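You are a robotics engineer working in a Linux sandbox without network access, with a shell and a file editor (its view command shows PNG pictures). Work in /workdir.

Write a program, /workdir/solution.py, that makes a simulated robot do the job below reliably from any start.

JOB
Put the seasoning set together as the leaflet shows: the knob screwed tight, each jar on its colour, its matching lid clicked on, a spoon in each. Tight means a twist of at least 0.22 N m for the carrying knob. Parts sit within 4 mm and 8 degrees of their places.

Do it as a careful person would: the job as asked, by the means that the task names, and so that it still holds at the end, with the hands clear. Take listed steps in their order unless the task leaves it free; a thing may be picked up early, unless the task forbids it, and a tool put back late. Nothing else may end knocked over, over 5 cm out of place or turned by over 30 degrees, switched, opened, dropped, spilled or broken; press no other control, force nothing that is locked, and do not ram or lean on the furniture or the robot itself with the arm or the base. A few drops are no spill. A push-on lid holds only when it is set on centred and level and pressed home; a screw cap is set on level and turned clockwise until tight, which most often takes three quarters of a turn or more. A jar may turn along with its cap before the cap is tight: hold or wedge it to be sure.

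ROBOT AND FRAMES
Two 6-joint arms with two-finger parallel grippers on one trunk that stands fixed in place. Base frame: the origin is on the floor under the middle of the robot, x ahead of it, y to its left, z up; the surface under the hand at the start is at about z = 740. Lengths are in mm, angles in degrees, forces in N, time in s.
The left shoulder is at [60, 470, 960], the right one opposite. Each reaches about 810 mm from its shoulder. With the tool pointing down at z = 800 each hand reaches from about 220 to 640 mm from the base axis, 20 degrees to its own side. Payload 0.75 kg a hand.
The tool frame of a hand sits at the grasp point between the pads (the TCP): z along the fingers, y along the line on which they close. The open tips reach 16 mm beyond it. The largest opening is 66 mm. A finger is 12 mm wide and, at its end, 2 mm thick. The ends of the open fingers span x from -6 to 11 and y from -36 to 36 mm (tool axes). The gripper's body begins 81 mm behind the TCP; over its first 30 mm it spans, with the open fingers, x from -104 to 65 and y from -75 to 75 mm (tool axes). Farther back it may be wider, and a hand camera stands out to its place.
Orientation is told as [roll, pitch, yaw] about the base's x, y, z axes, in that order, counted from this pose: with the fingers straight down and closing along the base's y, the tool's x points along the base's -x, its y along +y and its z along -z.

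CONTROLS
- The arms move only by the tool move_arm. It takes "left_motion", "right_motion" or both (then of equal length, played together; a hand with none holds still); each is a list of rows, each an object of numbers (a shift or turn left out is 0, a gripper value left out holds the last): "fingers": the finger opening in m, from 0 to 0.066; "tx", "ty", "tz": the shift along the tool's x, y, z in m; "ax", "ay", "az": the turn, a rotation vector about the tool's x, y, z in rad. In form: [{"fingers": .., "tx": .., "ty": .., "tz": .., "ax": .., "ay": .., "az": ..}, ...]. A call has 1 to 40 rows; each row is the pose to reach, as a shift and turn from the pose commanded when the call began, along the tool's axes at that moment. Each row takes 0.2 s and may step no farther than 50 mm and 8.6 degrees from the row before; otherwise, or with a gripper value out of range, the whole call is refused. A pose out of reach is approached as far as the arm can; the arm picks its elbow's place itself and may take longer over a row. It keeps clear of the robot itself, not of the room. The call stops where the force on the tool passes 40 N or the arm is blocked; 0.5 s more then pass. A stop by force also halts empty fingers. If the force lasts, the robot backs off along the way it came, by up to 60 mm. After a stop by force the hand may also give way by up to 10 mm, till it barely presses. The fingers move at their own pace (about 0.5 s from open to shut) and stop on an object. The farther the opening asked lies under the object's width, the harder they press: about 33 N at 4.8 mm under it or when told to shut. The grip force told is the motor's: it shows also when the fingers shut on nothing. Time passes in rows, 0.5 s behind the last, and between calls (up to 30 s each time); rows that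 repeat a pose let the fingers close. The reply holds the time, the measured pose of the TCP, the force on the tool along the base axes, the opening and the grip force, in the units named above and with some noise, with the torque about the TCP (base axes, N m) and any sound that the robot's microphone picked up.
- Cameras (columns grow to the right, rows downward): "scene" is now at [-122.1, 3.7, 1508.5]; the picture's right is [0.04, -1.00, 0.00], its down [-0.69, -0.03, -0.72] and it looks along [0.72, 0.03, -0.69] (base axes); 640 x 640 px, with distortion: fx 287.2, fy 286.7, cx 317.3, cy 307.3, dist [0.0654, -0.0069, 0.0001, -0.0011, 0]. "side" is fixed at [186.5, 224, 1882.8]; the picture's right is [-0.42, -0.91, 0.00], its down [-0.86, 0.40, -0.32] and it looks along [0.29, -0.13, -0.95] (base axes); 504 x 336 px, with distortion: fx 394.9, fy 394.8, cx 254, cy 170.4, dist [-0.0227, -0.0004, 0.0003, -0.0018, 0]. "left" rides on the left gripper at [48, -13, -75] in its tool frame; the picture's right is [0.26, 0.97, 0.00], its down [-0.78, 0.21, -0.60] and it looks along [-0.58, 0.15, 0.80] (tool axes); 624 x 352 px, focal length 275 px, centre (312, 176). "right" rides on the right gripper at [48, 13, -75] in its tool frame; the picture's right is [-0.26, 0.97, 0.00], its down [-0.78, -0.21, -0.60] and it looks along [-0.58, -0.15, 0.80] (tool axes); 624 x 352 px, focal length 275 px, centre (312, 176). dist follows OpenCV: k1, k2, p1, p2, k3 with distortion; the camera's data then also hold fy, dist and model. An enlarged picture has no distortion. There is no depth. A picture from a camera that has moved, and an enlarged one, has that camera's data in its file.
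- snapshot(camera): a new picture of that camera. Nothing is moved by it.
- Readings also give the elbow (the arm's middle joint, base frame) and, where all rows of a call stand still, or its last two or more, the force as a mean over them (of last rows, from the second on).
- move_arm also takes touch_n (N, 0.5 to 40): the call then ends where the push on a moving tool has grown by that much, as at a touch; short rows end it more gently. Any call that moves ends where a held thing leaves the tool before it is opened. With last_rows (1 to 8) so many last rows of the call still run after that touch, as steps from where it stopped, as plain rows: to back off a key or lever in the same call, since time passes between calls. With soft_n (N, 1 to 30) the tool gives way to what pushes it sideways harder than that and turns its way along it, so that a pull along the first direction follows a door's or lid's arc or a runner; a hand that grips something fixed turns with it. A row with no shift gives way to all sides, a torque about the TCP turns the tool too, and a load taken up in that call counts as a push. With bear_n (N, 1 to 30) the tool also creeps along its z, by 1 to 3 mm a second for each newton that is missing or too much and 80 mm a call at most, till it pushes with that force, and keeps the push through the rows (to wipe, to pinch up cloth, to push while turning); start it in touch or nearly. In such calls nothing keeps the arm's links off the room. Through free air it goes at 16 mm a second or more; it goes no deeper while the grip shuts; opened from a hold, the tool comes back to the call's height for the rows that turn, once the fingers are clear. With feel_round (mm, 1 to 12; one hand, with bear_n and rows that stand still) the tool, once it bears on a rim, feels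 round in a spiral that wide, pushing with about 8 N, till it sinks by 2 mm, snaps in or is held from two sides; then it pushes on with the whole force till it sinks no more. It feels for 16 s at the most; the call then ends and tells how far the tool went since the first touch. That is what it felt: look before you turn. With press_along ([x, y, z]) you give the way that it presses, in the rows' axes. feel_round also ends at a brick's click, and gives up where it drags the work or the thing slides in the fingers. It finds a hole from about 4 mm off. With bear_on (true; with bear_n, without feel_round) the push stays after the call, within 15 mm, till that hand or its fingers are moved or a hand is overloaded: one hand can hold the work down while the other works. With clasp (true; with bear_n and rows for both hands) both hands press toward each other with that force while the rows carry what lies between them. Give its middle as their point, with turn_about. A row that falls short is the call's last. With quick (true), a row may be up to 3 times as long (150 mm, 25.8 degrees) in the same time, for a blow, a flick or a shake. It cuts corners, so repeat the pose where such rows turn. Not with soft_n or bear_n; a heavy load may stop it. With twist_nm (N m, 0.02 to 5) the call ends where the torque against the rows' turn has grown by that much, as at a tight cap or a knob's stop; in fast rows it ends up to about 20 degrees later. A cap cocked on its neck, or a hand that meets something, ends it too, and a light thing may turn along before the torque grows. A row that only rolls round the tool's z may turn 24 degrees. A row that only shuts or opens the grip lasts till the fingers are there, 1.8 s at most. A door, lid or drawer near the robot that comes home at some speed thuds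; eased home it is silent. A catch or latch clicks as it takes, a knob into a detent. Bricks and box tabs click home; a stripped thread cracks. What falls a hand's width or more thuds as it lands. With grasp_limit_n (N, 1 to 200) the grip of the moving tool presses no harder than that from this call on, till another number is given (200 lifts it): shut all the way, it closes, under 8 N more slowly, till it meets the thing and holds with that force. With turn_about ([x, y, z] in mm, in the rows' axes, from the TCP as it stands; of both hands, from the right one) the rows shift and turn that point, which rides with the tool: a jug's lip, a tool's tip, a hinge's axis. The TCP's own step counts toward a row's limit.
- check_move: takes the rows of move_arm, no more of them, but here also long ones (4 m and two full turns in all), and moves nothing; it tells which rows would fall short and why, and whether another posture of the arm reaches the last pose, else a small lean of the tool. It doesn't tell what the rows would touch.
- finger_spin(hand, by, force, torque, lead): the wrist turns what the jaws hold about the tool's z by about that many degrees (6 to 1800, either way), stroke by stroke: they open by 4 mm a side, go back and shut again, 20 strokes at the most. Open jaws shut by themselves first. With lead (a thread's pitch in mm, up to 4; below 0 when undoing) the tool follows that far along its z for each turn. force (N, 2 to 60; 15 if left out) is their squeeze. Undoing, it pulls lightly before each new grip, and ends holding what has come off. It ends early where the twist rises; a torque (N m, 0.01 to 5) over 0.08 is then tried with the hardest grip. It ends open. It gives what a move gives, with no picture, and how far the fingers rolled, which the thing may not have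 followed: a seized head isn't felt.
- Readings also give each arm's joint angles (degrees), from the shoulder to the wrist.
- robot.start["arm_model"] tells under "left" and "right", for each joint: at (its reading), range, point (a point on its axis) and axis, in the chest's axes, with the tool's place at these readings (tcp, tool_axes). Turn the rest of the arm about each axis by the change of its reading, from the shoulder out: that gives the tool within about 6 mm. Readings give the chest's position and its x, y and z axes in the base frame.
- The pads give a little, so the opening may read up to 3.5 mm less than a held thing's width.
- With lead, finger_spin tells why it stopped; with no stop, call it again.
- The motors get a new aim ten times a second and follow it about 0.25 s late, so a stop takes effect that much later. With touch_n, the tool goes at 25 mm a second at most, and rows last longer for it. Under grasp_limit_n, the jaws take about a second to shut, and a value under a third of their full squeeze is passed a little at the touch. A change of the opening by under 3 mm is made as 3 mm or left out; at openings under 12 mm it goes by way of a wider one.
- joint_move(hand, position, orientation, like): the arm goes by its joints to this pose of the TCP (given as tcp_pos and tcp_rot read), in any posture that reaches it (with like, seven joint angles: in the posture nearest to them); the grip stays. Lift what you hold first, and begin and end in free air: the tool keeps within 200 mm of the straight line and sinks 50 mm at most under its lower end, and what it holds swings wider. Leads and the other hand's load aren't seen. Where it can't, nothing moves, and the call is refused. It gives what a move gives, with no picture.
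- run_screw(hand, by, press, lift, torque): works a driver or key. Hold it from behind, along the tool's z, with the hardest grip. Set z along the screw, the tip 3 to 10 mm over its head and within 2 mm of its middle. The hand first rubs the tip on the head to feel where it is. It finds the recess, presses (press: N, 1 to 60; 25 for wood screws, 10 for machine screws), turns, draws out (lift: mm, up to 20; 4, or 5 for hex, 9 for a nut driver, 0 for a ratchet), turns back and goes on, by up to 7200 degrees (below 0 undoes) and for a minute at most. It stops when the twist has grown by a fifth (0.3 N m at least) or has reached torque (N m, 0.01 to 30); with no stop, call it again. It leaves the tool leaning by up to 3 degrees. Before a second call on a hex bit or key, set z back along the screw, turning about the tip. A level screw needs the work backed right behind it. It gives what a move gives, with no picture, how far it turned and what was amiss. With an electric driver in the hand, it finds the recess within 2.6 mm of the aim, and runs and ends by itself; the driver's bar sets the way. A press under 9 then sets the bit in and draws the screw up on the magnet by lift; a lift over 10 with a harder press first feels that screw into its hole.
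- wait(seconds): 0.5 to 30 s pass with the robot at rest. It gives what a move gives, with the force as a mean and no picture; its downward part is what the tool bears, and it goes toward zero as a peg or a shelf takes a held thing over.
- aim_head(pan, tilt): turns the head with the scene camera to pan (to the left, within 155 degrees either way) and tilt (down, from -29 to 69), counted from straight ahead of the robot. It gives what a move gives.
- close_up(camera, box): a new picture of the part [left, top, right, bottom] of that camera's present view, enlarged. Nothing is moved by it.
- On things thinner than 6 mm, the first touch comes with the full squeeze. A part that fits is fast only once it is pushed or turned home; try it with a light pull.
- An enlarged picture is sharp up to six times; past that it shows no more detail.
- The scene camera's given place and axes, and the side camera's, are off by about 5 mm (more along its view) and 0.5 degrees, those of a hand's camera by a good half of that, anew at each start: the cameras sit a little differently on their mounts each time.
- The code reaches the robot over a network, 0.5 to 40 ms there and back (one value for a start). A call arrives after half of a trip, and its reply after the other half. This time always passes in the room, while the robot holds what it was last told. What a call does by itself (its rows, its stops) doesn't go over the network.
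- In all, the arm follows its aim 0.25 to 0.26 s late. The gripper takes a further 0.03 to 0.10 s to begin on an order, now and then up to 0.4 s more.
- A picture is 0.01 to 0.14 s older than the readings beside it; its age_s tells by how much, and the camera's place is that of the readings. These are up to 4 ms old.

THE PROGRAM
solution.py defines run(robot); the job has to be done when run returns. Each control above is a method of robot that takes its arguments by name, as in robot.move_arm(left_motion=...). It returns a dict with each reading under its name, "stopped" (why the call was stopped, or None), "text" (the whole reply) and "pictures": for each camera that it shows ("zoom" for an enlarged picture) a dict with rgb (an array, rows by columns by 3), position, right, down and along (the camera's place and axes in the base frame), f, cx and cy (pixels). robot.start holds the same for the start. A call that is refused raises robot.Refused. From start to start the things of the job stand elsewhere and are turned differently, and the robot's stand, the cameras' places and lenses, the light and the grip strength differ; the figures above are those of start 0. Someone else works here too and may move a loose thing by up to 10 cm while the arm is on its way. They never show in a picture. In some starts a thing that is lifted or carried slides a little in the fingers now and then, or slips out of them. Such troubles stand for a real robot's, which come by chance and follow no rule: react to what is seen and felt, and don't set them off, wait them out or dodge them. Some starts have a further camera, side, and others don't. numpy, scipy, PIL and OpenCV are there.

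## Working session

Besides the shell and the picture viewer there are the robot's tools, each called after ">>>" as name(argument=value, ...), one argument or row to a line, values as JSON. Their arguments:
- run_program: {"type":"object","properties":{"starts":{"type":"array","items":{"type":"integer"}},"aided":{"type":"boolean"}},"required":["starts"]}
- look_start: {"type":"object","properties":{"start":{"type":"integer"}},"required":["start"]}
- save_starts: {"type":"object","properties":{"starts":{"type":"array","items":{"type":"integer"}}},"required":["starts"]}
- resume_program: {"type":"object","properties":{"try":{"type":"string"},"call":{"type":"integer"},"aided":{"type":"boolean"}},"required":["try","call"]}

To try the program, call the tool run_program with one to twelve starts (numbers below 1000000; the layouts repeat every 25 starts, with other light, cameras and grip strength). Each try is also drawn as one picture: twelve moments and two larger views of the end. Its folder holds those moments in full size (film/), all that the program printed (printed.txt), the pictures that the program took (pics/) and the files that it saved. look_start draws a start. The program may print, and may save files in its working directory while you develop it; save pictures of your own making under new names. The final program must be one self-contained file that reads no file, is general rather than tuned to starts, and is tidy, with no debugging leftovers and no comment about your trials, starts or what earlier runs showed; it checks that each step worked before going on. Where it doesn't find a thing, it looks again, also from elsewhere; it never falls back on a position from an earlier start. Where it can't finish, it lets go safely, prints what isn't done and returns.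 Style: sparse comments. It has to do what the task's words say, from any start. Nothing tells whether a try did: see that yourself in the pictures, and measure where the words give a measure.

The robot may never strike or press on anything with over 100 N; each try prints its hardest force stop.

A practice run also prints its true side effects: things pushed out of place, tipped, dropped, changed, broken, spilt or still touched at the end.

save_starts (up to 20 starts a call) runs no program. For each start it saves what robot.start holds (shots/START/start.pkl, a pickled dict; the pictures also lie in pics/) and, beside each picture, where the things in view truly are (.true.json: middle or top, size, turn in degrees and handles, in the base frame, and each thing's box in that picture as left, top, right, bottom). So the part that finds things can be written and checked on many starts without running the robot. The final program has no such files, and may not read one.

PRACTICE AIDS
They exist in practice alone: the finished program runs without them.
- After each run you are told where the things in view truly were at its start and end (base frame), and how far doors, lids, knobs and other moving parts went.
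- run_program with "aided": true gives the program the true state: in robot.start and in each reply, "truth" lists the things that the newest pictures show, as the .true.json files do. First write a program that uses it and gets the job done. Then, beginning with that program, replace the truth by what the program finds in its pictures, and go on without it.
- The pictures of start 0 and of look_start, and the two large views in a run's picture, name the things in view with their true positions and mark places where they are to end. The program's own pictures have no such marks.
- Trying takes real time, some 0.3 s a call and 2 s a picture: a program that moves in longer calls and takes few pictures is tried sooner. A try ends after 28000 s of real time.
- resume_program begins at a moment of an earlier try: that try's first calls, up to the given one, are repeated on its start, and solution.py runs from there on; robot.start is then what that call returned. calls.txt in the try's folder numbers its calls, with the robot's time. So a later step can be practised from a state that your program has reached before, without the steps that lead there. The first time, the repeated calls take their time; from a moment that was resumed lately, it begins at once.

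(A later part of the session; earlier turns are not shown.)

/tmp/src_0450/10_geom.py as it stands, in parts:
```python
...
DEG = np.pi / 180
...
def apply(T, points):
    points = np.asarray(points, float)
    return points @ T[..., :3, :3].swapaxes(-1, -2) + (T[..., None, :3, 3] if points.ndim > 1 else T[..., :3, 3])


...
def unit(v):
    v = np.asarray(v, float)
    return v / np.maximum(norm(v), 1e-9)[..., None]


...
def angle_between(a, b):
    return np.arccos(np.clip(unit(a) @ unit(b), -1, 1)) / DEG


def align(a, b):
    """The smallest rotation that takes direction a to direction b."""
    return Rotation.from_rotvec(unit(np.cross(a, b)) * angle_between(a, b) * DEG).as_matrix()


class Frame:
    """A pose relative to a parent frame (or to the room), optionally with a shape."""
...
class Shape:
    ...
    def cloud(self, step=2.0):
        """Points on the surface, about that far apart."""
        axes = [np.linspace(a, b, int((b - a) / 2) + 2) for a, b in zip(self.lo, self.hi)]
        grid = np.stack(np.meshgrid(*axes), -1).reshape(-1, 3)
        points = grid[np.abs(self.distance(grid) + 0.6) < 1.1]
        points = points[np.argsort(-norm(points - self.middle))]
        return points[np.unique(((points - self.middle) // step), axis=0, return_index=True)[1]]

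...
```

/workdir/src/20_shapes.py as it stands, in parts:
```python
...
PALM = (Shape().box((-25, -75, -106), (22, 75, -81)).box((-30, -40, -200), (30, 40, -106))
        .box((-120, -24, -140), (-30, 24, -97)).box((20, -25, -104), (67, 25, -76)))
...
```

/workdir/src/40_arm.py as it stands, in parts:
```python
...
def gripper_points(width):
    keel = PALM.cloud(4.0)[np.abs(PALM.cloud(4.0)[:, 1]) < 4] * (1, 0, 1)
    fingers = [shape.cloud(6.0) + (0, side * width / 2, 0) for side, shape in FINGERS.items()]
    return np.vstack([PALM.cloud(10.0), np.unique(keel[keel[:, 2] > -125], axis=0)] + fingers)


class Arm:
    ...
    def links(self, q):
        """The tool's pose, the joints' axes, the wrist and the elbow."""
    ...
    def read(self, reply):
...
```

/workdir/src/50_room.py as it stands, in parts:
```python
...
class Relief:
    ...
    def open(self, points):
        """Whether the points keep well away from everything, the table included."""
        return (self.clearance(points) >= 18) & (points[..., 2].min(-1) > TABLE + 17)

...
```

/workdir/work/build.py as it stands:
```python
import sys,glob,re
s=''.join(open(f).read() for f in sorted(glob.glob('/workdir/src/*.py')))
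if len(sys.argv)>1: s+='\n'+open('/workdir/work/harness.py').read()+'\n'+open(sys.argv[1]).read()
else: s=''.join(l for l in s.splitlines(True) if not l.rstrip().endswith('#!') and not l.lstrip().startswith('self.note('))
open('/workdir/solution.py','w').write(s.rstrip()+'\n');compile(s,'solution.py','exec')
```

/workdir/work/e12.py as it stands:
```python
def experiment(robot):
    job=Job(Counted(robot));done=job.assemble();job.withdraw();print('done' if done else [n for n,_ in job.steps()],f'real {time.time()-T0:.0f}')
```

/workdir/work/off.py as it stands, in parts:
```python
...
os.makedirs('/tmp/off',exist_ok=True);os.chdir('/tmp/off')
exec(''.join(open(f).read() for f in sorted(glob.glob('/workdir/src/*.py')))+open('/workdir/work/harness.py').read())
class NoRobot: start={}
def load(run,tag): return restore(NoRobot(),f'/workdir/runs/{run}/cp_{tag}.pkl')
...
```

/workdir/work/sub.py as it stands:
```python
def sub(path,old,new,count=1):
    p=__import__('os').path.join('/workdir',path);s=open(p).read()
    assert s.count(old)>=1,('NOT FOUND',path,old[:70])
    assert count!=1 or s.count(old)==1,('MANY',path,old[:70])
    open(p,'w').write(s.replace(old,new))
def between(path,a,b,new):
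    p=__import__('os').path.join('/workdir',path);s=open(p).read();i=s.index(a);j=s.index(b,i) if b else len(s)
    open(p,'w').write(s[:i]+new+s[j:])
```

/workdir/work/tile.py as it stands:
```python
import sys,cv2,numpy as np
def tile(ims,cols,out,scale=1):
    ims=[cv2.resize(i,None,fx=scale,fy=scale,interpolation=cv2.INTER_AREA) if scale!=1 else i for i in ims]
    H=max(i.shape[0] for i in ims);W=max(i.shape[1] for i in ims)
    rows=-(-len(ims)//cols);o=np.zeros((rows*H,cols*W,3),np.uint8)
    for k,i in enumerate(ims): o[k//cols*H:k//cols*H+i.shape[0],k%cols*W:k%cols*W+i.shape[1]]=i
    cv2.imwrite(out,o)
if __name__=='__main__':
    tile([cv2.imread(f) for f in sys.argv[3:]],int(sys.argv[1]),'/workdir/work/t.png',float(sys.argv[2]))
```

View /workdir/start0/pics/000_scene.png

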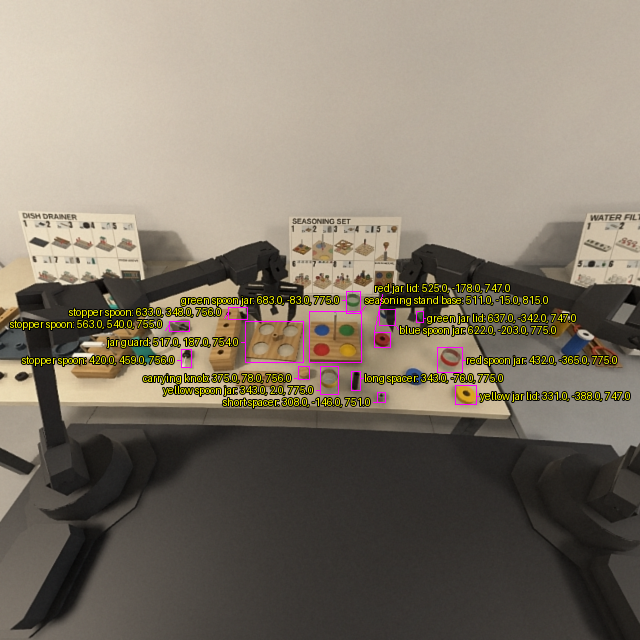

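```bash
cd /workdir && grep -n "align(" src/*.py work/harness.py work/off.py; python3 - <<'EOF'
import sys
sys.path.insert(0,'/workdir/work')
from sub import *
sub('/workdir/src/10_geom.py','''def align(a, b):
    """The smallest rotation that takes direction a to direction b."""
    return Rotation.from_rotvec(unit(np.cross(a, b)) * angle_between(a, b) * DEG).as_matrix()


''','')
EOF
python3 work/build.py && python3 work/lint.py; ls runs | head -3; ls runs/001*/pics | head -20; ls work | grep -i leaf
```

```text
src/10_geom.py:92:def align(a, b):
002_start0
004_start0
005_start0ls: cannot access 'runs/001*/pics': No such file or directory
```

```bash
cd /workdir && ls runs/002_start0/pics | head -40; ls work/*.png | head -40; df -h /workdir | tail -1
```

```text
000_left.json
000_left.png
000_right.json
000_right.png
000_scene.json
000_scene.png
000_side.json
000_side.png
001_zoom.json
001_zoom.png
002_zoom.json
002_zoom.png
003_zoom.json
003_zoom.png
004_zoom.json
004_zoom.png
005_zoom.json
005_zoom.png
006_zoom.json
006_zoom.png
007_zoom.json
007_zoom.png
008_zoom.json
008_zoom.png
009_zoom.json
009_zoom.png
010_zoom.json
010_zoom.png
work/c_guard.png
work/c_jar.png
work/c_knob.png
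work/c_lid.png
work/c_long.png
work/c_short.png
work/c_stand.png
work/m0.png
work/m1.png
work/m2.png
work/t.png
work/t1.png
/dev/vda        252G   13G   70G  15% /
```

```bash
cd /workdir && python3 work/tile.py 4 0.4 runs/002_start0/pics/0{01,02,03,04,05,06,07,08,09,10}_zoom.png
```

```text
(no output)
```

View /workdir/work/t.png

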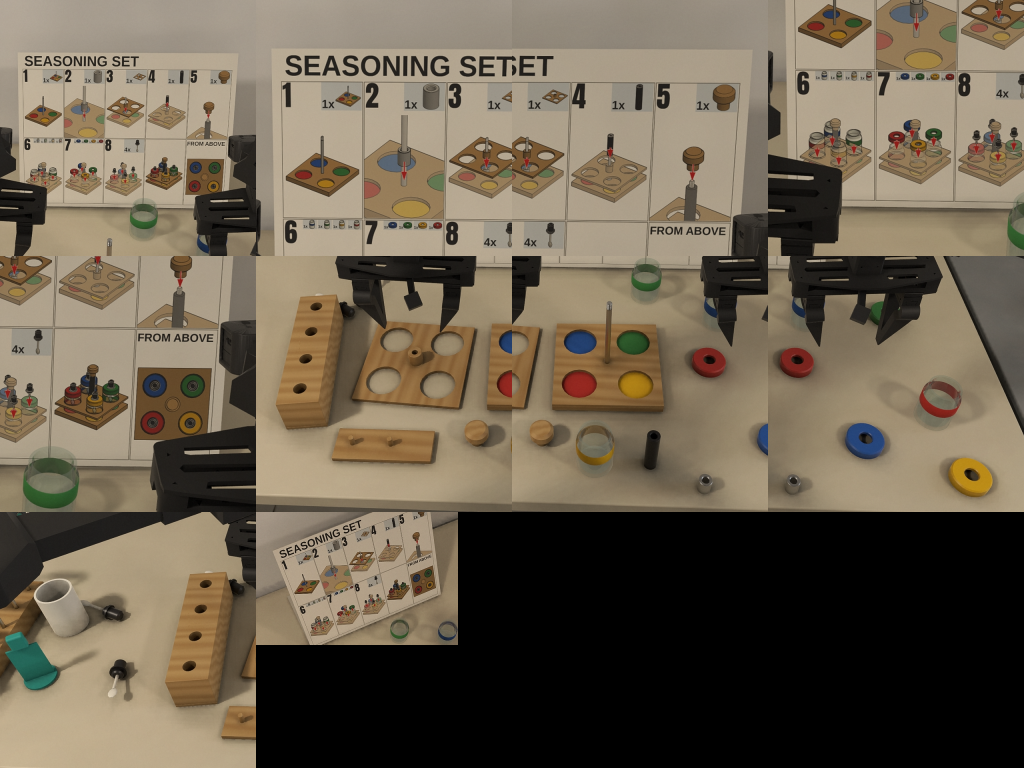

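```bash
cd /workdir && python3 work/build.py work/e12.py
```

```text
(no output)
```

>>> run_program(
  starts=[76,78,79,81,82,83],
  aided=true,
)

```text
start 76: the program ran to its end; ended at 1280 s after 798 calls; force stops 0; side effects: none; picture: runs/046_start76/film.png
truly, at the start (base frame, mm): seasoning stand base middle [535.0, -47.0, 815.0], turned 21.0 degrees; short spacer middle [394.0, 107.0, 751.0], turned 85.0 degrees; jar guard middle [535.0, 181.0, 754.0], turned 86.0 degrees; long spacer middle [652.0, 329.0, 775.0], turned 82.0 degrees; red spoon jar middle [587.0, -205.0, 775.0], turned -98.0 degrees; stopper spoon middle [366.0, 27.0, 755.0], turned -153.0 degrees; yellow spoon jar middle [334.0, -173.0, 775.0], turned -168.0 degrees; stopper spoon middle [368.0, 199.0, 756.0], turned -20.0 degrees; green spoon jar middle [443.0, -207.0, 775.0], turned 65.0 degrees; stopper spoon middle [518.0, 381.0, 756.0], turned 23.0 degrees; blue spoon jar middle [351.0, -62.0, 775.0], turned 97.0 degrees; stopper spoon middle [413.0, 239.0, 755.0], turned -168.0 degrees; carrying knob middle [300.0, 5.0, 756.0], turned 178.0 degrees; red jar lid middle [382.0, -332.0, 747.0], turned 36.0 degrees; yellow jar lid middle [289.0, -450.0, 747.0], turned 9.0 degrees; green jar lid middle [427.0, -417.0, 747.0], turned 97.0 degrees
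truly, at the end (base frame, mm): seasoning stand base middle [382.0, -115.0, 815.0], turned 48.0 degrees; short spacer middle [382.0, -115.0, 769.0], turned 72.0 degrees; jar guard middle [381.0, -114.0, 794.0], turned 137.0 degrees; long spacer middle [381.0, -114.0, 843.0], turned 10.0 degrees; red spoon jar middle [385.0, -174.0, 788.0], turned -79.0 degrees; stopper spoon middle [385.0, -175.0, 813.0], turned -24.0 degrees; yellow spoon jar middle [443.0, -112.0, 788.0], turned -60.0 degrees; stopper spoon middle [442.0, -111.0, 813.0], turned -28.0 degrees; green spoon jar middle [379.0, -55.0, 788.0], turned -93.0 degrees; stopper spoon middle [321.0, -117.0, 813.0], turned -43.0 degrees; blue spoon jar middle [322.0, -117.0, 788.0], turned 63.0 degrees; stopper spoon middle [379.0, -55.0, 813.0], turned -41.0 degrees; carrying knob middle [382.0, -115.0, 894.0], turned 67.0 degrees; red jar lid middle [385.0, -174.0, 821.0], turned 120.0 degrees; yellow jar lid middle [443.0, -112.0, 821.0], turned -25.0 degrees; green jar lid middle [379.0, -55.0, 821.0], turned -132.0 degrees
[438] STOP stopped in row 3 (right hand): the held thing left the tool; the commanded pose is now the
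Trouble with green jar: the right arm did not get through: stopped in row 3 (right hand): the held thing left the tool; the commanded pose is now the measured one.
  [439] done real 1172

start 78: the program ran to its end; ended at 1571 s after 945 calls; force stops 0; side effects: none; picture: runs/046_start78/film.png
truly, at the start (base frame, mm): seasoning stand base middle [470.0, 38.0, 815.0], turned -84.0 degrees; short spacer middle [347.0, 465.0, 751.0], turned -56.0 degrees; jar guard middle [462.0, 276.0, 754.0], turned -85.0 degrees; long spacer middle [282.0, 193.0, 783.0], turned 16.0 degrees; red spoon jar middle [428.0, -166.0, 775.0], turned -153.0 degrees; stopper spoon middle [341.0, 272.0, 755.0], turned 120.0 degrees; yellow spoon jar middle [665.0, -281.0, 775.0], turned 39.0 degrees; stopper spoon middle [441.0, 496.0, 756.0], turned -122.0 degrees; green spoon jar middle [288.0, -230.0, 775.0], turned 127.0 degrees; stopper spoon middle [293.0, 383.0, 755.0], turned 0.0 degrees; blue spoon jar middle [624.0, -34.0, 775.0], turned 109.0 degrees; stopper spoon middle [616.0, 262.0, 755.0], turned 165.0 degrees; carrying knob middle [626.0, 136.0, 756.0], turned 15.0 degrees; red jar lid middle [602.0, -122.0, 747.0], turned -65.0 degrees; yellow jar lid middle [332.0, -327.0, 747.0], turned -48.0 degrees; green jar lid middle [307.0, 125.0, 747.0], turned -1.0 degrees
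truly, at the end (base frame, mm): seasoning stand base middle [390.0, -112.0, 815.0], turned -132.0 degrees; jar guard middle [391.0, -113.0, 794.0], turned 137.0 degrees; long spacer middle [390.0, -112.0, 843.0], turned 38.0 degrees; red spoon jar middle [387.0, -52.0, 788.0], turned -143.0 degrees; stopper spoon middle [329.0, -114.0, 813.0], turned 4.0 degrees; yellow spoon jar middle [329.0, -114.0, 788.0], turned 71.0 degrees; stopper spoon middle [393.0, -173.0, 813.0], turned -41.0 degrees; green spoon jar middle [392.0, -173.0, 788.0], turned 139.0 degrees; stopper spoon middle [387.0, -52.0, 813.0], turned -11.0 degrees; blue spoon jar middle [452.0, -109.0, 788.0], turned -22.0 degrees; stopper spoon middle [452.0, -110.0, 813.0], turned -39.0 degrees; carrying knob middle [390.0, -112.0, 894.0], turned -61.0 degrees; red jar lid middle [387.0, -52.0, 821.0], turned -136.0 degrees; yellow jar lid middle [329.0, -114.0, 821.0], turned 53.0 degrees; green jar lid middle [392.0, -173.0, 821.0], turned -29.0 degrees; blue jar lid middle [452.0, -109.0, 821.0], turned -121.0 degrees
[96] STOP stopped in row 5 (right hand): the held thing left the tool; the commanded pose is now the
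Trouble with moving the stand: the right arm did not get through: stopped in row 5 (right hand): the held thing left the tool; the commanded pose is now the measured one.
  [97] Trouble with long spacer: the long spacer is not in its place.
  [249] [593] STOP stopped in row 7 (right hand): the held thing left the tool; the commanded pose is now the
[593] SOUND thud
Trouble with blue jar: the right arm did not get through: stopped in row 7 (right hand): the held thing left the tool; the commanded pose is now the measured one.
  [594] done real 1447

start 79: the program ran to its end; ended at 1270 s after 783 calls; force stops 0; side effects: none; picture: runs/046_start79/film.png
truly, at the start (base frame, mm): seasoning stand base middle [480.0, -90.0, 815.0], turned -90.0 degrees; short spacer middle [460.0, 190.0, 751.0], turned 69.0 degrees; jar guard middle [595.0, 115.0, 754.0], turned 165.0 degrees; long spacer middle [337.0, -138.0, 775.0], turned -130.0 degrees; red spoon jar middle [654.0, -273.0, 775.0], turned -83.0 degrees; stopper spoon middle [371.0, 110.0, 755.0], turned 37.0 degrees; yellow spoon jar middle [607.0, -446.0, 775.0], turned -14.0 degrees; stopper spoon middle [432.0, 38.0, 755.0], turned -151.0 degrees; green spoon jar middle [382.0, -500.0, 775.0], turned 92.0 degrees; stopper spoon middle [421.0, 121.0, 756.0], turned -168.0 degrees; blue spoon jar middle [543.0, -268.0, 775.0], turned -23.0 degrees; stopper spoon middle [395.0, 359.0, 755.0], turned -154.0 degrees; carrying knob middle [311.0, 0.0, 756.0], turned -66.0 degrees; red jar lid middle [363.0, -263.0, 747.0], turned 134.0 degrees; yellow jar lid middle [368.0, -375.0, 747.0], turned -135.0 degrees; green jar lid middle [634.0, -145.0, 747.0], turned -116.0 degrees
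truly, at the end (base frame, mm): seasoning stand base middle [382.0, -119.0, 815.0], turned -42.0 degrees; short spacer middle [382.0, -119.0, 769.0], turned -9.0 degrees; jar guard middle [382.0, -118.0, 794.0], turned 138.0 degrees; long spacer middle [382.0, -119.0, 843.0], turned -136.0 degrees; red spoon jar middle [320.0, -122.0, 788.0], turned -43.0 degrees; stopper spoon middle [385.0, -179.0, 813.0], turned 78.0 degrees; yellow spoon jar middle [385.0, -179.0, 788.0], turned 48.0 degrees; stopper spoon middle [378.0, -58.0, 813.0], turned -40.0 degrees; green spoon jar middle [443.0, -115.0, 788.0], turned -130.0 degrees; stopper spoon middle [443.0, -115.0, 813.0], turned -74.0 degrees; blue spoon jar middle [378.0, -58.0, 788.0], turned -104.0 degrees; stopper spoon middle [320.0, -122.0, 813.0], turned -88.0 degrees; carrying knob middle [382.0, -119.0, 894.0], turned -151.0 degrees; red jar lid middle [320.0, -122.0, 821.0], turned -65.0 degrees; yellow jar lid middle [385.0, -179.0, 821.0], turned -140.0 degrees; green jar lid middle [443.0, -115.0, 821.0], turned -30.0 degrees
Trouble with green jar: the green jar is not where it was.
  [399] Trouble with green jar: the green jar is not where it seemed to be.
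  [412] done real 1130

start 81: the program ran to its end; ended at 882 s after 609 calls; force stops 0; side effects: none; picture: runs/046_start81/film.png
truly, at the start (base frame, mm): seasoning stand base middle [386.0, 18.0, 815.0], turned -99.0 degrees; short spacer middle [302.0, 465.0, 751.0], turned -164.0 degrees; jar guard middle [434.0, 224.0, 754.0], turned -92.0 degrees; long spacer middle [262.0, -26.0, 775.0], turned -119.0 degrees; red spoon jar middle [563.0, -55.0, 775.0], turned -53.0 degrees; stopper spoon middle [618.0, 374.0, 756.0], turned 32.0 degrees; yellow spoon jar middle [359.0, -125.0, 775.0], turned -168.0 degrees; stopper spoon middle [400.0, 481.0, 755.0], turned -115.0 degrees; green spoon jar middle [210.0, -210.0, 775.0], turned -173.0 degrees; stopper spoon middle [578.0, 267.0, 756.0], turned -161.0 degrees; blue spoon jar middle [422.0, -259.0, 775.0], turned -114.0 degrees; stopper spoon middle [489.0, 466.0, 756.0], turned 81.0 degrees; carrying knob middle [510.0, -130.0, 756.0], turned 150.0 degrees; red jar lid middle [307.0, -264.0, 747.0], turned -65.0 degrees; yellow jar lid middle [394.0, -354.0, 747.0], turned -2.0 degrees; green jar lid middle [295.0, -383.0, 747.0], turned -95.0 degrees
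truly, at the end (base frame, mm): seasoning stand base middle [373.0, -107.0, 815.0], turned -136.0 degrees; short spacer middle [373.0, -108.0, 769.0], turned 66.0 degrees; jar guard middle [374.0, -108.0, 794.0], turned 134.0 degrees; long spacer middle [373.0, -108.0, 843.0], turned 170.0 degrees; red spoon jar middle [373.0, -48.0, 788.0], turned -129.0 degrees; stopper spoon middle [618.0, 374.0, 756.0], turned 32.0 degrees; yellow spoon jar middle [312.0, -107.0, 788.0], turned 176.0 degrees; stopper spoon middle [400.0, 481.0, 755.0], turned -115.0 degrees; green spoon jar middle [238.0, -142.0, 766.0], turned 139.0 degrees; stopper spoon middle [578.0, 267.0, 756.0], turned -161.0 degrees; blue spoon jar middle [422.0, -259.0, 775.0], turned -114.0 degrees; stopper spoon middle [489.0, 466.0, 756.0], turned 81.0 degrees; carrying knob middle [373.0, -107.0, 894.0], turned 60.0 degrees; red jar lid middle [307.0, -264.0, 747.0], turned -65.0 degrees; yellow jar lid middle [394.0, -354.0, 747.0], turned -2.0 degrees; green jar lid middle [295.0, -383.0, 747.0], turned -95.0 degrees
SHORT 455 right [  46.    8.  134.   31.   42. -113.] [ 5. -5. 22.] 
Trouble with green jar: the right arm did not get through: right hand out of reach, approached as far as the arm can.
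  [456] SHORT 472 right [  46.   10.  132.   30.   44. -119.] [ 4. -4. 15.] 
Trouble with green jar: the right arm did not get through: right hand out of reach, approached as far as the arm can.
  [473] SHORT 487 right [  46.   11.  132.   30.   44. -120.] [ 5. -4. 15.] 
Trouble with green jar: the right arm did not get through: right hand out of reach, approached as far as the arm can.
  [488] [510] STOP stopped in row 4 (right hand): the held thing left the tool; the commanded pose is now the
Trouble with green jar: the right arm did not get through: stopped in row 4 (right hand): the held thing left the tool; the commanded pose is now the measured one.
  [511] SHORT 538 right [ 58.  19. 121.  12.  39.   0.] [ 2. -3. 26.] 
FAR 538 right [ 2. -3. 26.] [ 58.  19. 121.  12.  39.   0.] 
Trouble with green jar: the right arm did not get through: right hand out of reach, approached as far as the arm can.
  [539] SHORT 551 right [ 63.  16. 119.  -0.  44.  15.] [ 0.  0. 11.] 
Trouble with green jar: the right arm did not get through: right hand out of reach, approached as far as the arm can.
  [552] SHORT 564 right [ 63.  16. 119.  -0.  44.  15.] [-0. -0. 12.] 
Trouble with green jar: the right arm did not get through: right hand out of reach, approached as far as the arm can.
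  [565] SHORT 577 right [ 63.  16. 119.  -0.  44.  15.] [-1. -0. 10.] 
Trouble with green jar: the right arm did not get through: right hand out of reach, approached as far as the arm can.
  [578] SHORT 592 right [ 63.  17. 119.  -0.  44.  16.] [ 1.  0. 10.] 
Trouble with green jar: the right arm did not get through: right hand out of reach, approached as far as the arm can.
  [593] SHORT 605 right [ 63.  16. 119.  -0.  44.  15.] [-1. -0. 11.] 
Trouble with green jar: the right arm did not get through: right hand out of reach, approached as far as the arm can.
['green jar', 'blue jar', 'red lid', 'yellow lid', 'green lid', 'blue lid', 'spoon in the red jar', 'spoon in the yellow jar', 'spoon in the green jar', 'spoon in the blue jar'] real 895

start 82: the program ran to its end; ended at 1447 s after 863 calls; force stops 0; side effects: none; picture: runs/046_start82/film.png
truly, at the start (base frame, mm): seasoning stand base middle [541.0, -166.0, 815.0], turned 179.0 degrees; short spacer middle [417.0, 76.0, 751.0], turned -129.0 degrees; jar guard middle [537.0, 108.0, 754.0], turned -90.0 degrees; long spacer middle [293.0, 235.0, 775.0], turned 143.0 degrees; red spoon jar middle [437.0, -425.0, 775.0], turned 81.0 degrees; stopper spoon middle [294.0, 154.0, 755.0], turned -158.0 degrees; yellow spoon jar middle [340.0, -345.0, 775.0], turned 81.0 degrees; stopper spoon middle [352.0, 260.0, 755.0], turned 150.0 degrees; green spoon jar middle [548.0, -344.0, 775.0], turned -166.0 degrees; stopper spoon middle [392.0, 369.0, 756.0], turned -20.0 degrees; blue spoon jar middle [679.0, -148.0, 775.0], turned 116.0 degrees; stopper spoon middle [680.0, 160.0, 755.0], turned 26.0 degrees; carrying knob middle [392.0, -96.0, 756.0], turned 154.0 degrees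; red jar lid middle [399.0, -223.0, 747.0], turned -47.0 degrees; yellow jar lid middle [425.0, -318.0, 747.0], turned -41.0 degrees; green jar lid middle [657.0, -329.0, 747.0], turned -171.0 degrees
truly, at the end (base frame, mm): seasoning stand base middle [385.0, -108.0, 815.0], turned -164.0 degrees; short spacer middle [384.0, -107.0, 769.0], turned -130.0 degrees; jar guard middle [385.0, -107.0, 794.0], turned -165.0 degrees; long spacer middle [384.0, -107.0, 843.0], turned -111.0 degrees; red spoon jar middle [415.0, -54.0, 788.0], turned -22.0 degrees; stopper spoon middle [355.0, -159.0, 813.0], turned -52.0 degrees; yellow spoon jar middle [331.0, -78.0, 788.0], turned 44.0 degrees; stopper spoon middle [330.0, -78.0, 813.0], turned -34.0 degrees; green spoon jar middle [355.0, -159.0, 788.0], turned -135.0 degrees; stopper spoon middle [415.0, -54.0, 813.0], turned 112.0 degrees; blue spoon jar middle [439.0, -137.0, 788.0], turned 125.0 degrees; stopper spoon middle [439.0, -136.0, 813.0], turned -25.0 degrees; carrying knob middle [385.0, -108.0, 894.0], turned 136.0 degrees; red jar lid middle [415.0, -54.0, 821.0], turned -113.0 degrees; yellow jar lid middle [331.0, -78.0, 821.0], turned 43.0 degrees; green jar lid middle [355.0, -159.0, 821.0], turned -143.0 degrees
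Trouble with finding the stand: the things do not look right from the right hand.
  [46] Trouble with red lid: the red lid does not snap on.
  [554] done real 1319

start 83: the program ran to its end; ended at 1396 s after 867 calls; force stops 0; side effects: none; picture: runs/046_start83/film.png
truly, at the start (base frame, mm): seasoning stand base middle [534.0, -43.0, 815.0], turned -93.0 degrees; short spacer middle [307.0, 229.0, 751.0], turned 87.0 degrees; jar guard middle [493.0, 160.0, 754.0], turned -84.0 degrees; long spacer middle [327.0, -96.0, 775.0], turned -121.0 degrees; red spoon jar middle [352.0, -322.0, 775.0], turned -100.0 degrees; stopper spoon middle [618.0, 94.0, 756.0], turned -117.0 degrees; yellow spoon jar middle [598.0, -397.0, 775.0], turned -88.0 degrees; stopper spoon middle [633.0, 416.0, 755.0], turned 143.0 degrees; green spoon jar middle [670.0, -189.0, 775.0], turned -72.0 degrees; stopper spoon middle [497.0, 395.0, 756.0], turned 92.0 degrees; blue spoon jar middle [451.0, -325.0, 775.0], turned -145.0 degrees; stopper spoon middle [584.0, 288.0, 755.0], turned 152.0 degrees; carrying knob middle [375.0, 12.0, 756.0], turned 130.0 degrees; red jar lid middle [617.0, -307.0, 747.0], turned 122.0 degrees; yellow jar lid middle [415.0, -442.0, 747.0], turned 117.0 degrees; green jar lid middle [572.0, -203.0, 747.0], turned 130.0 degrees
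truly, at the end (base frame, mm): seasoning stand base middle [394.0, -105.0, 815.0], turned -87.0 degrees; short spacer middle [393.0, -104.0, 769.0], turned -13.0 degrees; jar guard middle [394.0, -105.0, 794.0], turned -178.0 degrees; long spacer middle [394.0, -104.0, 843.0], turned -134.0 degrees; red spoon jar middle [349.0, -63.0, 788.0], turned -143.0 degrees; stopper spoon middle [435.0, -59.0, 813.0], turned -57.0 degrees; yellow spoon jar middle [354.0, -150.0, 788.0], turned -49.0 degrees; stopper spoon middle [438.0, -144.0, 813.0], turned -68.0 degrees; green spoon jar middle [438.0, -145.0, 788.0], turned 6.0 degrees; stopper spoon middle [349.0, -63.0, 813.0], turned 35.0 degrees; blue spoon jar middle [436.0, -59.0, 788.0], turned 26.0 degrees; stopper spoon middle [354.0, -149.0, 813.0], turned 18.0 degrees; carrying knob middle [394.0, -105.0, 894.0], turned 102.0 degrees; red jar lid middle [349.0, -63.0, 821.0], turned 109.0 degrees; yellow jar lid middle [354.0, -150.0, 821.0], turned 157.0 degrees; green jar lid middle [438.0, -145.0, 821.0], turned -168.0 degrees
Trouble with blue lid: the blue lid does not snap on.
  [590] Trouble with blue lid: the blue lid does not snap on.
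  [634] done real 1257
```

```bash
cd /workdir && grep -n "" runs/046_start81/log.txt | sed -n '/== yellow jar/,$p' | cut -c1-220 | head -120; sed -n '450,458p;505,512p;536,540p' runs/046_start81/calls.txt | cut -c1-400
```

```text
450 724.6 s move_arm
451 728.5 s move_arm
452 728.5 s snapshot
453 730.1 s move_arm
454 730.1 s snapshot
455 731.1 s move_arm
456 732.3 s move_arm
457 733.0 s joint_move
458 738.0 s move_arm
505 783.2 s move_arm
506 784.3 s move_arm
507 784.4 s snapshot
508 786.4 s move_arm
509 787.1 s joint_move
510 792.1 s move_arm
511 793.3 s move_arm
512 793.4 s close_up
536 816.3 s move_arm
537 817.0 s joint_move
538 820.8 s move_arm
539 820.8 s close_up
540 820.8 s close_up
```

View /workdir/runs/046_start81/film.png

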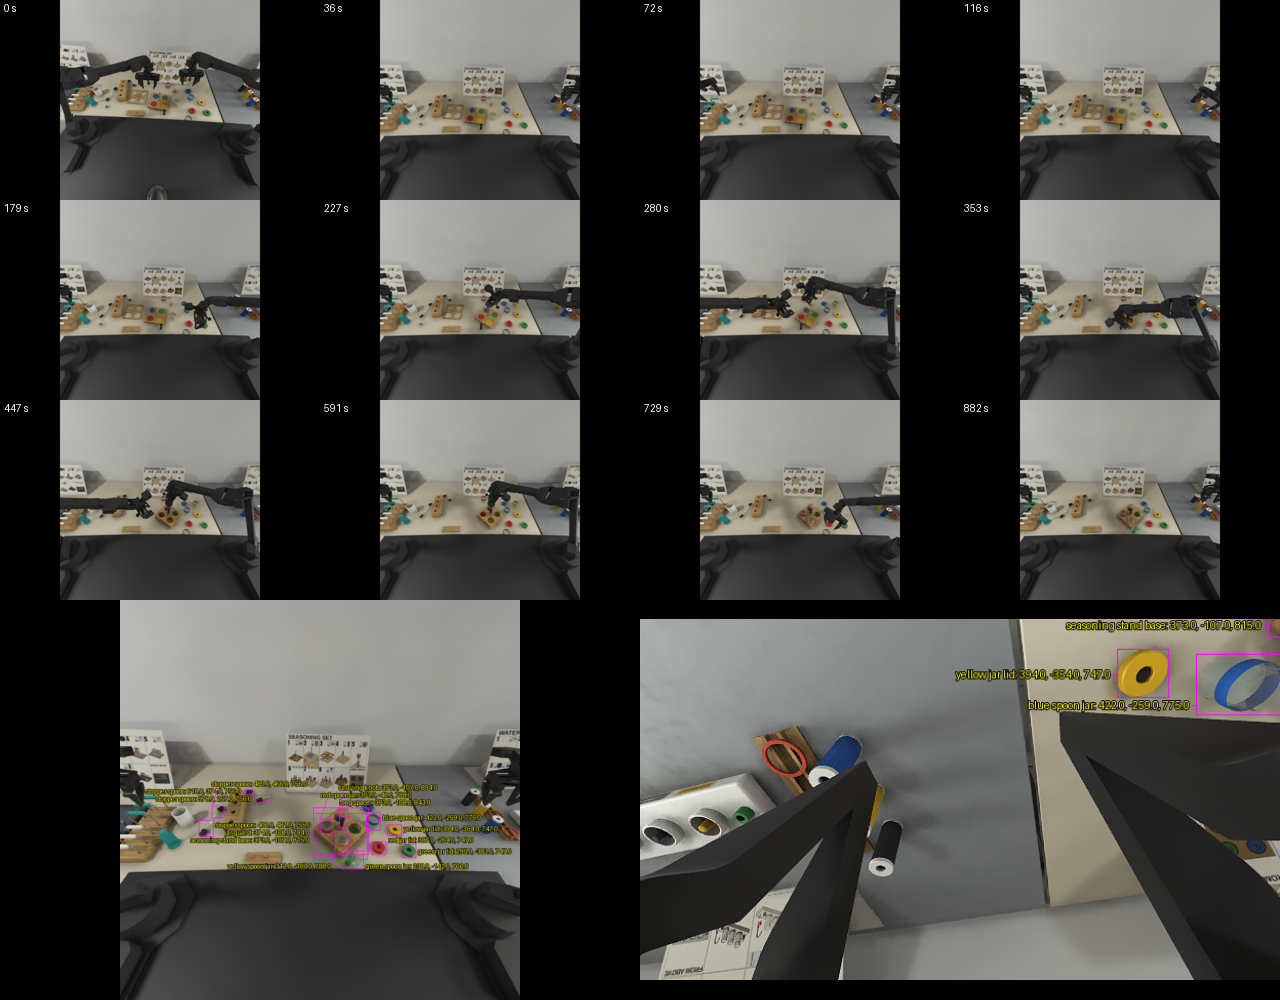

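```bash
cd /workdir && grep -n "" runs/046_start81/log.txt | tail -90 | cut -c1-200; ls runs/046_start81/*.pkl; cat work/off.py; cat work/mv.py
```

```text
203:[430] gripped yellow jar 50.6 [ 0.  -0.2  0.4]
204:[432] hold yellow jar 0.71 [-0.8 -0.8  0.8  0.1  0.2 -0. ] [0.89 0.72]
205:[434] hold yellow jar 0.65 [ 0.  -0.2  0.1 -0.1 -0.   0. ] [0.83 0.65]
206:[434] watch 0.8 0.8 14
207:[437] measure yellow jar 0.54 0.7 0.38 0.71 0.59 0.67 [-0.5 -1.2 -1.3 -0.4  0.1 -0.2]
208:[437] measure yellow jar 0.75 0.79 0.5 0.64 0.91 0.6 [-0.5 -1.2 -1.3 -0.4  0.1 -0.2]
209:[438] stage 16 [ 0.9 -0.3  0.8]
210:[439] stage 10 [-0.5 -0.2  0.5]
211:[441] measure yellow jar 0.58 0.67 0.47 0.57 0.67 0.68 [ 0.5  1.2 -0.1 -0.4  0.  -0. ]
212:[441] measure yellow jar 0.71 0.68 0.58 0.47 0.91 0.58 [ 0.5  1.2 -0.1 -0.4  0.  -0. ]
213:[442] stage 5 [0.8 0.3 0.2]
214:[443] in [-0.8 -0.2 -0.4]
215:[444] down 9 [-0.6  0.3  0.5]
216:[445] down -2 [-0.3  0.6  2.1]
217:[449] inspect yellow jar 0.58 0.79 0.63 0.79 0.7 0.86 0.79 [-0.9  0.1 -0.5 -0.5  0.2 -0. ]
218:== yellow_jar call 449 t=719.7 real=734 incalls=575
219:[449] fetch green jar ('right', 3.3, array([-0.24,  0.24, -0.94]))
220:[452] sight green jar 0.76 [-1.4 -1.3 -0.4]
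221:[454] sight green jar 0.69 [0.4 0.1 0. ]
222:SHORT 455
223:** FAILED Mishap('the right arm did not get through: right hand out of reach, approached as far as the arm can')
224:** recover
225:== rec1 call 456 t=731.1 real=742 incalls=582
226:[467] fetch green jar ('right', 3.6, array([-0.27,  0.21, -0.94]))
227:[469] sight green jar 0.76 [-0.7  0.3  0. ]
228:[471] sight green jar 0.73 [ 0.1 -0.3  0. ]
229:SHORT 472
230:** FAILED Mishap('the right arm did not get through: right hand out of reach, approached as far as the arm can')
231:** recover
232:== rec2 call 473 t=748.2 real=758 incalls=595
233:[482] fetch green jar ('right', 3.6, array([-0.27,  0.21, -0.94]))
234:[484] sight green jar 0.73 [-0.1  0.3 -0.2]
235:[486] sight green jar 0.73 [ 0.2 -0.2  0. ]
236:SHORT 487
237:** FAILED Mishap('the right arm did not get through: right hand out of reach, approached as far as the arm can')
238:** recover
239:== rec3 call 488 t=763.5 real=773 incalls=608
240:[499] fetch green jar ('right', 3.7, array([-0.33,  0.09, -0.94]))
241:[502] sight green jar 0.74 [-0.4 -0.4  0. ]
242:[504] sight green jar 0.74 [-0.1 -0.2 -0.1]
243:[507] gripped green jar 51.3 [-0.6  0.3  0.8]
244:[509] hold green jar 0.69 [ 1.  -0.   1.   0.  -0.3 -0. ] [0.86 0.68]
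245:[510] STOP stopped in row 4 (right hand): the held thing left the tool; the commanded pose is now the measured one
246:** FAILED Mishap('the right arm did not get through: stopped in row 4 (right hand): the held thing left the tool; the commanded pose is now the measured one')
247:** recover
248:== rec4 call 511 t=787.1 real=793 incalls=626
249:[529] found green jar 0.51 [ 215. -127.  763.]
250:[533] examine green jar 0.6 0.61 [ 234. -141.  763.] [0.66 0.75 0.01]
251:[533] examine green jar 0.21 0.61 [ 234. -141.  763.] [0.66 0.75 0.01]
252:[533] fetch green jar None
253:[533] relocate green jar right jar foot 22.4
254:[535] sight green jar 0.65 [-0.   0.1  0.8]
255:[537] sight green jar 0.61 [ 0.8 -0.6  0.4]
256:SHORT 538
257:** FAILED Mishap('the right arm did not get through: right hand out of reach, approached as far as the arm can')
258:** recover
259:== rec5 call 539 t=817.0 real=829 incalls=653
260:[548] fetch green jar None
261:[548] relocate green jar right jar foot 21.2
262:[550] sight green jar 0.65 [ 0.3  2.1 -1.2]
263:SHORT 551
264:** FAILED Mishap('the right arm did not get through: right hand out of reach, approached as far as the arm can')
265:** recover
266:== rec6 call 552 t=828.4 real=841 incalls=663
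267:[561] fetch green jar None
268:[561] relocate green jar right jar foot 23.3
269:[563] sight green jar 0.61 [ 0.4  2.  -1.8]
270:SHORT 564
271:** FAILED Mishap('the right arm did not get through: right hand out of reach, approached as far as the arm can')
272:** recover
273:== rec7 call 565 t=840.2 real=854 incalls=675
274:[574] fetch green jar None
275:[574] relocate green jar right jar foot 20.8
276:[576] sight green jar 0.62 [-0.   2.2 -1.2]
277:SHORT 577
278:** FAILED Mishap('the right arm did not get through: right hand out of reach, approached as far as the arm can')
279:** recover
280:== rec8 call 578 t=851.4 real=866 incalls=685
281:[589] fetch green jar None
282:[589] relocate green jar right jar foot 23.0
283:[591] sight green jar 0.6 [ 0.3  2.3 -1.4]
284:SHORT 592
285:** FAILED Mishap('the right arm did not get through: right hand out of reach, approached as far as the arm can')
286:** recover
287:== rec9 call 593 t=864.8 real=880 incalls=697
288:[602] fetch green jar None
289:[602] relocate green jar right jar foot 22.2
290:[604] sight green jar 0.62 [ 0.7  2.5 -1.1]
291:SHORT 605
292:** FAILED Mishap('the right arm did not get through: right hand out of reach, approached as far as the arm can')
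runs/046_start81/cp_finding_the_parts.pkl
runs/046_start81/cp_finding_the_stand.pkl
runs/046_start81/cp_guard.pkl
runs/046_start81/cp_knob.pkl
runs/046_start81/cp_long_spacer.pkl
runs/046_start81/cp_moving_the_stand.pkl
runs/046_start81/cp_rec1.pkl
runs/046_start81/cp_rec2.pkl
runs/046_start81/cp_rec3.pkl
runs/046_start81/cp_rec4.pkl
runs/046_start81/cp_rec5.pkl
runs/046_start81/cp_rec6.pkl
runs/046_start81/cp_rec7.pkl
runs/046_start81/cp_rec8.pkl
runs/046_start81/cp_rec9.pkl
runs/046_start81/cp_red_jar.pkl
runs/046_start81/cp_short_spacer.pkl
runs/046_start81/cp_yellow_jar.pkl
runs/046_start81/moves.pkl
import glob,os
os.makedirs('/tmp/off',exist_ok=True);os.chdir('/tmp/off')
exec(''.join(open(f).read() for f in sorted(glob.glob('/workdir/src/*.py')))+open('/workdir/work/harness.py').read())
class NoRobot: start={}
def load(run,tag): return restore(NoRobot(),f'/workdir/runs/{run}/cp_{tag}.pkl')
def save(n,im): cv2.imwrite(n,im[...,::-1])
exec(open('/workdir/work/fall.py').read().split("def patch")[1].join(['def patch','']))
def picture(run,n):
    f=[f for f in glob.glob(f'/workdir/runs/{run}/pics/{n:03d}_*.json') if 'true' not in f][0]
    D=json.load(open(f));D['rgb']=cv2.imread([x for x in glob.glob(f[:-4]+'*') if not x.endswith('json')][0])[...,::-1];D['name']=f.split('_')[-1][:-5];return D
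def hand_view(job,run,n):
    D=picture(run,n);arm=job.left if D['name']=='left' else job.right
    arm.locate(camera_pose(D)@inv(arm.mount));return arm.view_from(arm.tool.T,D)
def head_view(job,run,n):
    return View(mosaic([picture(run,n+k) for k in range(len(job.tiles))]),job.head,[TRUNK])

def _locate(self,reading):
    self.q = self.ik(reading, 605.9) + self.offset;self.tool.T = self.fk(self.q)
Arm.locate=_locate
def pic_no(run,n):
    calls=[int(l.split()[0]) for l in open(f'/workdir/runs/{run}/calls.txt') if l.split()[-1] in('snapshot','close_up')]
    nums=sorted(int(os.path.basename(f)[:-4].split('_')[0]) for f in glob.glob(f'/workdir/runs/{run}/pics/*.png'))
    nums=[k for k in nums if k>0]
    return nums[max(i for i,c in enumerate(calls) if c<=n)]
def picture(run,n):
    f=[f for f in glob.glob(f'/workdir/runs/{run}/pics/{n:03d}_*.json') if 'true' not in f][0]
    D=json.load(open(f));D['rgb']=cv2.imread([x for x in glob.glob(f[:-4]+'*') if not x.endswith('json')][0])[...,::-1];D['name']=f.split('_')[-1][:-5];return D
import pickle,sys,numpy as np
np.set_printoptions(precision=2,suppress=True,linewidth=220,floatmode='fixed',sign=' ')
M=pickle.load(open(f'runs/{sys.argv[1]}/moves.pkl','rb'));a,b=map(int,sys.argv[2:4])
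for m in M:
    if a<=m['n']<=b: print(m['n'],m['side'][0],f"{m['rows']:2d} t{m['t']:.1f}",'e',m['goal']-m['q'],''.join('-0+'[int(w)+1] for w in m['way']),'miss',m['miss'].round(1),'F',np.round(m['F']).astype(int),'w',m['w'])
```

```bash
cd /workdir && cat > /tmp/a1.py <<'EOF'
exec(open('/workdir/work/off.py').read())
job=load('046_start81','rec1');arm=job.right
M=pickle.load(open('/workdir/runs/046_start81/moves.pkl','rb'))
for m in M:
    if m['n'] in (453,455,472,487,505,506,536,538,551,564):
        q=m['q']-arm.offset;T,axes,w,e=arm.links(q)
        P=apply(T,gripper_points(m['w']))
        pp=apply(T,PALM.cloud(10.))
        print(m['n'],'q',q.round(),'tcp',T[:3,3].round(),'wrist',w.round(),'elbow',e.round(),'minx',pp[np.argmin(pp[:,0])].round(),'x',T[:3,0].round(2))
# all runs: the lowest wrist poses near body
rows=[]
for f in sorted(glob.glob('/workdir/runs/0[2-4]*/moves.pkl')):
    try: M=pickle.load(open(f,'rb'))
    except Exception: continue
    for m in M:
        a=job.left if m['side']=='left' else job.right
        T,axes,w,e=a.links(m['q'])
        if w[0]<260 and a.sign*w[1]<320 and w[2]<1020: rows.append((w[0],a.sign*w[1],w[2],*T[:3,3],f.split('/')[-2],m['n'],m['side']))
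rows.sort(key=lambda r:r[0]+r[2])
for r in rows[:50]: print(np.round(r[:6]),r[6:])
EOF
python3 /tmp/a1.py; grep -h "^SHORT\|SHORT [0-9]* [lr]" runs/0[2-4]*/printed.txt | cut -c1-150 | tail -40
```

```text
453 q [  46.    6.  133.   29.   43. -112.] tcp [ 216. -215.  836.] wrist [ 261. -264. 1024.] elbow [ 124. -404. 1252.] minx [ 140. -178.  967.] x [ 0.68 -0.65 -0.33]
455 q [  46.    8.  133.   31.   41. -113.] tcp [ 214. -211.  825.] wrist [ 259. -261. 1013.] elbow [ 130. -396. 1248.] minx [ 138. -174.  957.] x [ 0.68 -0.65 -0.33]
472 q [  47.   11.  132.   30.   43. -120.] tcp [ 212. -210.  818.] wrist [ 264. -254. 1006.] elbow [ 138. -387. 1244.] minx [ 132. -184.  950.] x [ 0.76 -0.56 -0.34]
487 q [  46.   11.  132.   30.   43. -120.] tcp [ 213. -210.  817.] wrist [ 265. -254. 1005.] elbow [ 140. -386. 1243.] minx [ 133. -184.  950.] x [ 0.76 -0.56 -0.34]
505 q [  49.   17.  126.   24.   48. -135.] tcp [ 209. -205.  803.] wrist [ 273. -225.  991.] elbow [ 154. -362. 1230.] minx [ 124. -211.  934.] x [ 0.91 -0.23 -0.33]
506 q [  49.   17.  126.   25.   48. -135.] tcp [ 208. -206.  802.] wrist [ 272. -226.  990.] elbow [ 154. -362. 1230.] minx [ 124. -211.  934.] x [ 0.91 -0.23 -0.34]
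536 q [ 58.  18. 121.  12.  39.   0.] tcp [ 229. -152.  806.] wrist [ 244. -175. 1004.] elbow [ 138. -344. 1228.] minx [ 165. -129.  897.] x [-0.66 -0.75 -0.04]
538 q [ 58.  19. 121.  12.  38.  -0.] tcp [ 229. -151.  798.] wrist [ 245. -174.  995.] elbow [ 142. -339. 1224.] minx [ 165. -128.  888.] x [-0.66 -0.75 -0.04]
551 q [ 63.  17. 118.  -1.  43.  14.] tcp [ 225. -147.  818.] wrist [ 220. -153. 1018.] elbow [ 125. -342. 1230.] minx [ 152. -117.  917.] x [-0.65 -0.76 -0.04]
564 q [ 63.  16. 119.  -1.  43.  15.] tcp [ 224. -148.  819.] wrist [ 220. -153. 1018.] elbow [ 124. -343. 1231.] minx [ 152. -117.  918.] x [-0.66 -0.75 -0.04]
[203. 160. 855. 348. 258. 952.] ('030_start9', 243, 'left')
[204. 160. 855. 348. 257. 953.] ('030_start9', 244, 'left')
[ 232.  217.  834.  395. -231.  949.] ('030_start7', 425, 'right')
[ 233.  217.  835.  395. -231.  950.] ('030_start7', 424, 'right')
[ 233.  216.  849.  395. -231.  965.] ('030_start7', 427, 'right')
[ 246.  230.  846.  426. -315.  841.] ('030_start5', 214, 'right')
[ 246.  230.  846.  426. -315.  842.] ('030_start5', 213, 'right')
[  94. -105. 1010.  230.   69.  868.] ('020_start6', 41, 'right')
[ 125.  154. 1011.  248.   84.  870.] ('020_start6', 23, 'left')
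[205. -59. 946. 349.  40. 809.] ('030_start5', 461, 'right')
[190. -39. 967. 256.  56. 779.] ('036_start31', 153, 'right')
[190. -39. 967. 257.  59. 780.] ('036_start31', 155, 'right')
[190. -39. 967. 256.  59. 780.] ('036_start31', 154, 'right')
[223. -70. 938. 297.  10. 762.] ('039_start38', 116, 'right')
[223. -70. 938. 298.  12. 762.] ('039_start38', 117, 'right')
[223. -70. 938. 298.  12. 762.] ('039_start38', 118, 'right')
[223. 104. 940. 280.  24. 766.] ('046_start78', 341, 'left')
[223. 104. 941. 281.  24. 767.] ('046_start78', 340, 'left')
[ 205.  159.  960.  348.  256. 1059.] ('030_start9', 246, 'left')
[224. 103. 941. 282.  25. 767.] ('046_start78', 339, 'left')
[223.  62. 942. 270.  20. 766.] ('042_start54', 134, 'right')
[224.  62. 942. 271.  20. 766.] ('042_start54', 135, 'right')
[226. -70. 939. 300.  13. 763.] ('041_start63', 117, 'right')
[226. -70. 939. 300.  13. 763.] ('041_start63', 118, 'right')
[224.  61. 942. 271.  20. 766.] ('042_start54', 136, 'right')
[226. -70. 940. 300.  12. 763.] ('041_start63', 116, 'right')
[ 154.    9. 1015.  291.  -28.  875.] ('028_start0', 445, 'left')
[181. -36. 988. 248.  55. 801.] ('036_start31', 151, 'right')
[ 158.  -32. 1012.  279. -102.  870.] ('029_start1', 518, 'left')
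[179. -38. 991. 245.  54. 803.] ('036_start31', 156, 'right')
[180. -88. 998. 280. -11. 856.] ('032_start26', 243, 'right')
[223. -68. 955. 297.   8. 780.] ('039_start38', 119, 'right')
[240.  29. 941. 276.  58. 765.] ('039_start39', 123, 'right')
[240.  29. 941. 276.  59. 765.] ('039_start39', 125, 'right')
[240.  29. 941. 276.  59. 765.] ('039_start39', 124, 'right')
[226. -69. 958. 300.  11. 782.] ('041_start63', 119, 'right')
[ 172.    7. 1012.  293.  -64.  870.] ('031_start34', 633, 'left')
[190. -69. 994. 333. -12. 879.] ('036_start32', 867, 'right')
[244. 113. 940. 269. -23. 763.] ('046_start79', 140, 'right')
[244. 114. 940. 269. -23. 763.] ('046_start79', 139, 'right')
[254. -73. 930. 295. 225. 807.] ('046_start82', 214, 'right')
[245. 113. 940. 269. -23. 763.] ('046_start79', 141, 'right')
[224.  61. 961. 270.  19. 784.] ('042_start54', 137, 'right')
[193. -60. 992. 335. -21. 878.] ('036_start33', 766, 'right')
[246.  64. 939. 282.  23. 763.] ('046_start78', 152, 'right')
[246.  64. 939. 282.  25. 764.] ('046_start78', 154, 'right')
[246.  64. 939. 282.  25. 764.] ('046_start78', 153, 'right')
[260. -82. 926. 302. 234. 803.] ('029_start7', 175, 'right')
[260. -82. 926. 302. 234. 803.] ('029_start7', 174, 'right')
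[ 177.   73. 1009.  300.    2.  868.] ('036_start33', 477, 'left')
SHORT 455 right [  46.    8.  134.   31.   42. -113.] [ 5. -5. 22.] 
  [456] SHORT 472 right [  46.   10.  132.   30.   44. -119.] [ 4. -4. 15.] 
  [473] SHORT 487 right [  46.   11.  132.   30.   44. -120.] [ 5. -4. 15.] 
  [511] SHORT 538 right [ 58.  19. 121.  12.  39.   0.] [ 2. -3. 26.] 
  [539] SHORT 551 right [ 63.  16. 119.  -0.  44.  15.] [ 0.  0. 11.] 
  [552] SHORT 564 right [ 63.  16. 119.  -0.  44.  15.] [-0. -0. 12.] 
  [565] SHORT 577 right [ 63.  16. 119.  -0.  44.  15.] [-1. -0. 10.] 
  [578] SHORT 592 right [ 63.  17. 119.  -0.  44.  16.] [ 1.  0. 10.] 
  [593] SHORT 605 right [ 63.  16. 119.  -0.  44.  15.] [-1. -0. 11.] 
```

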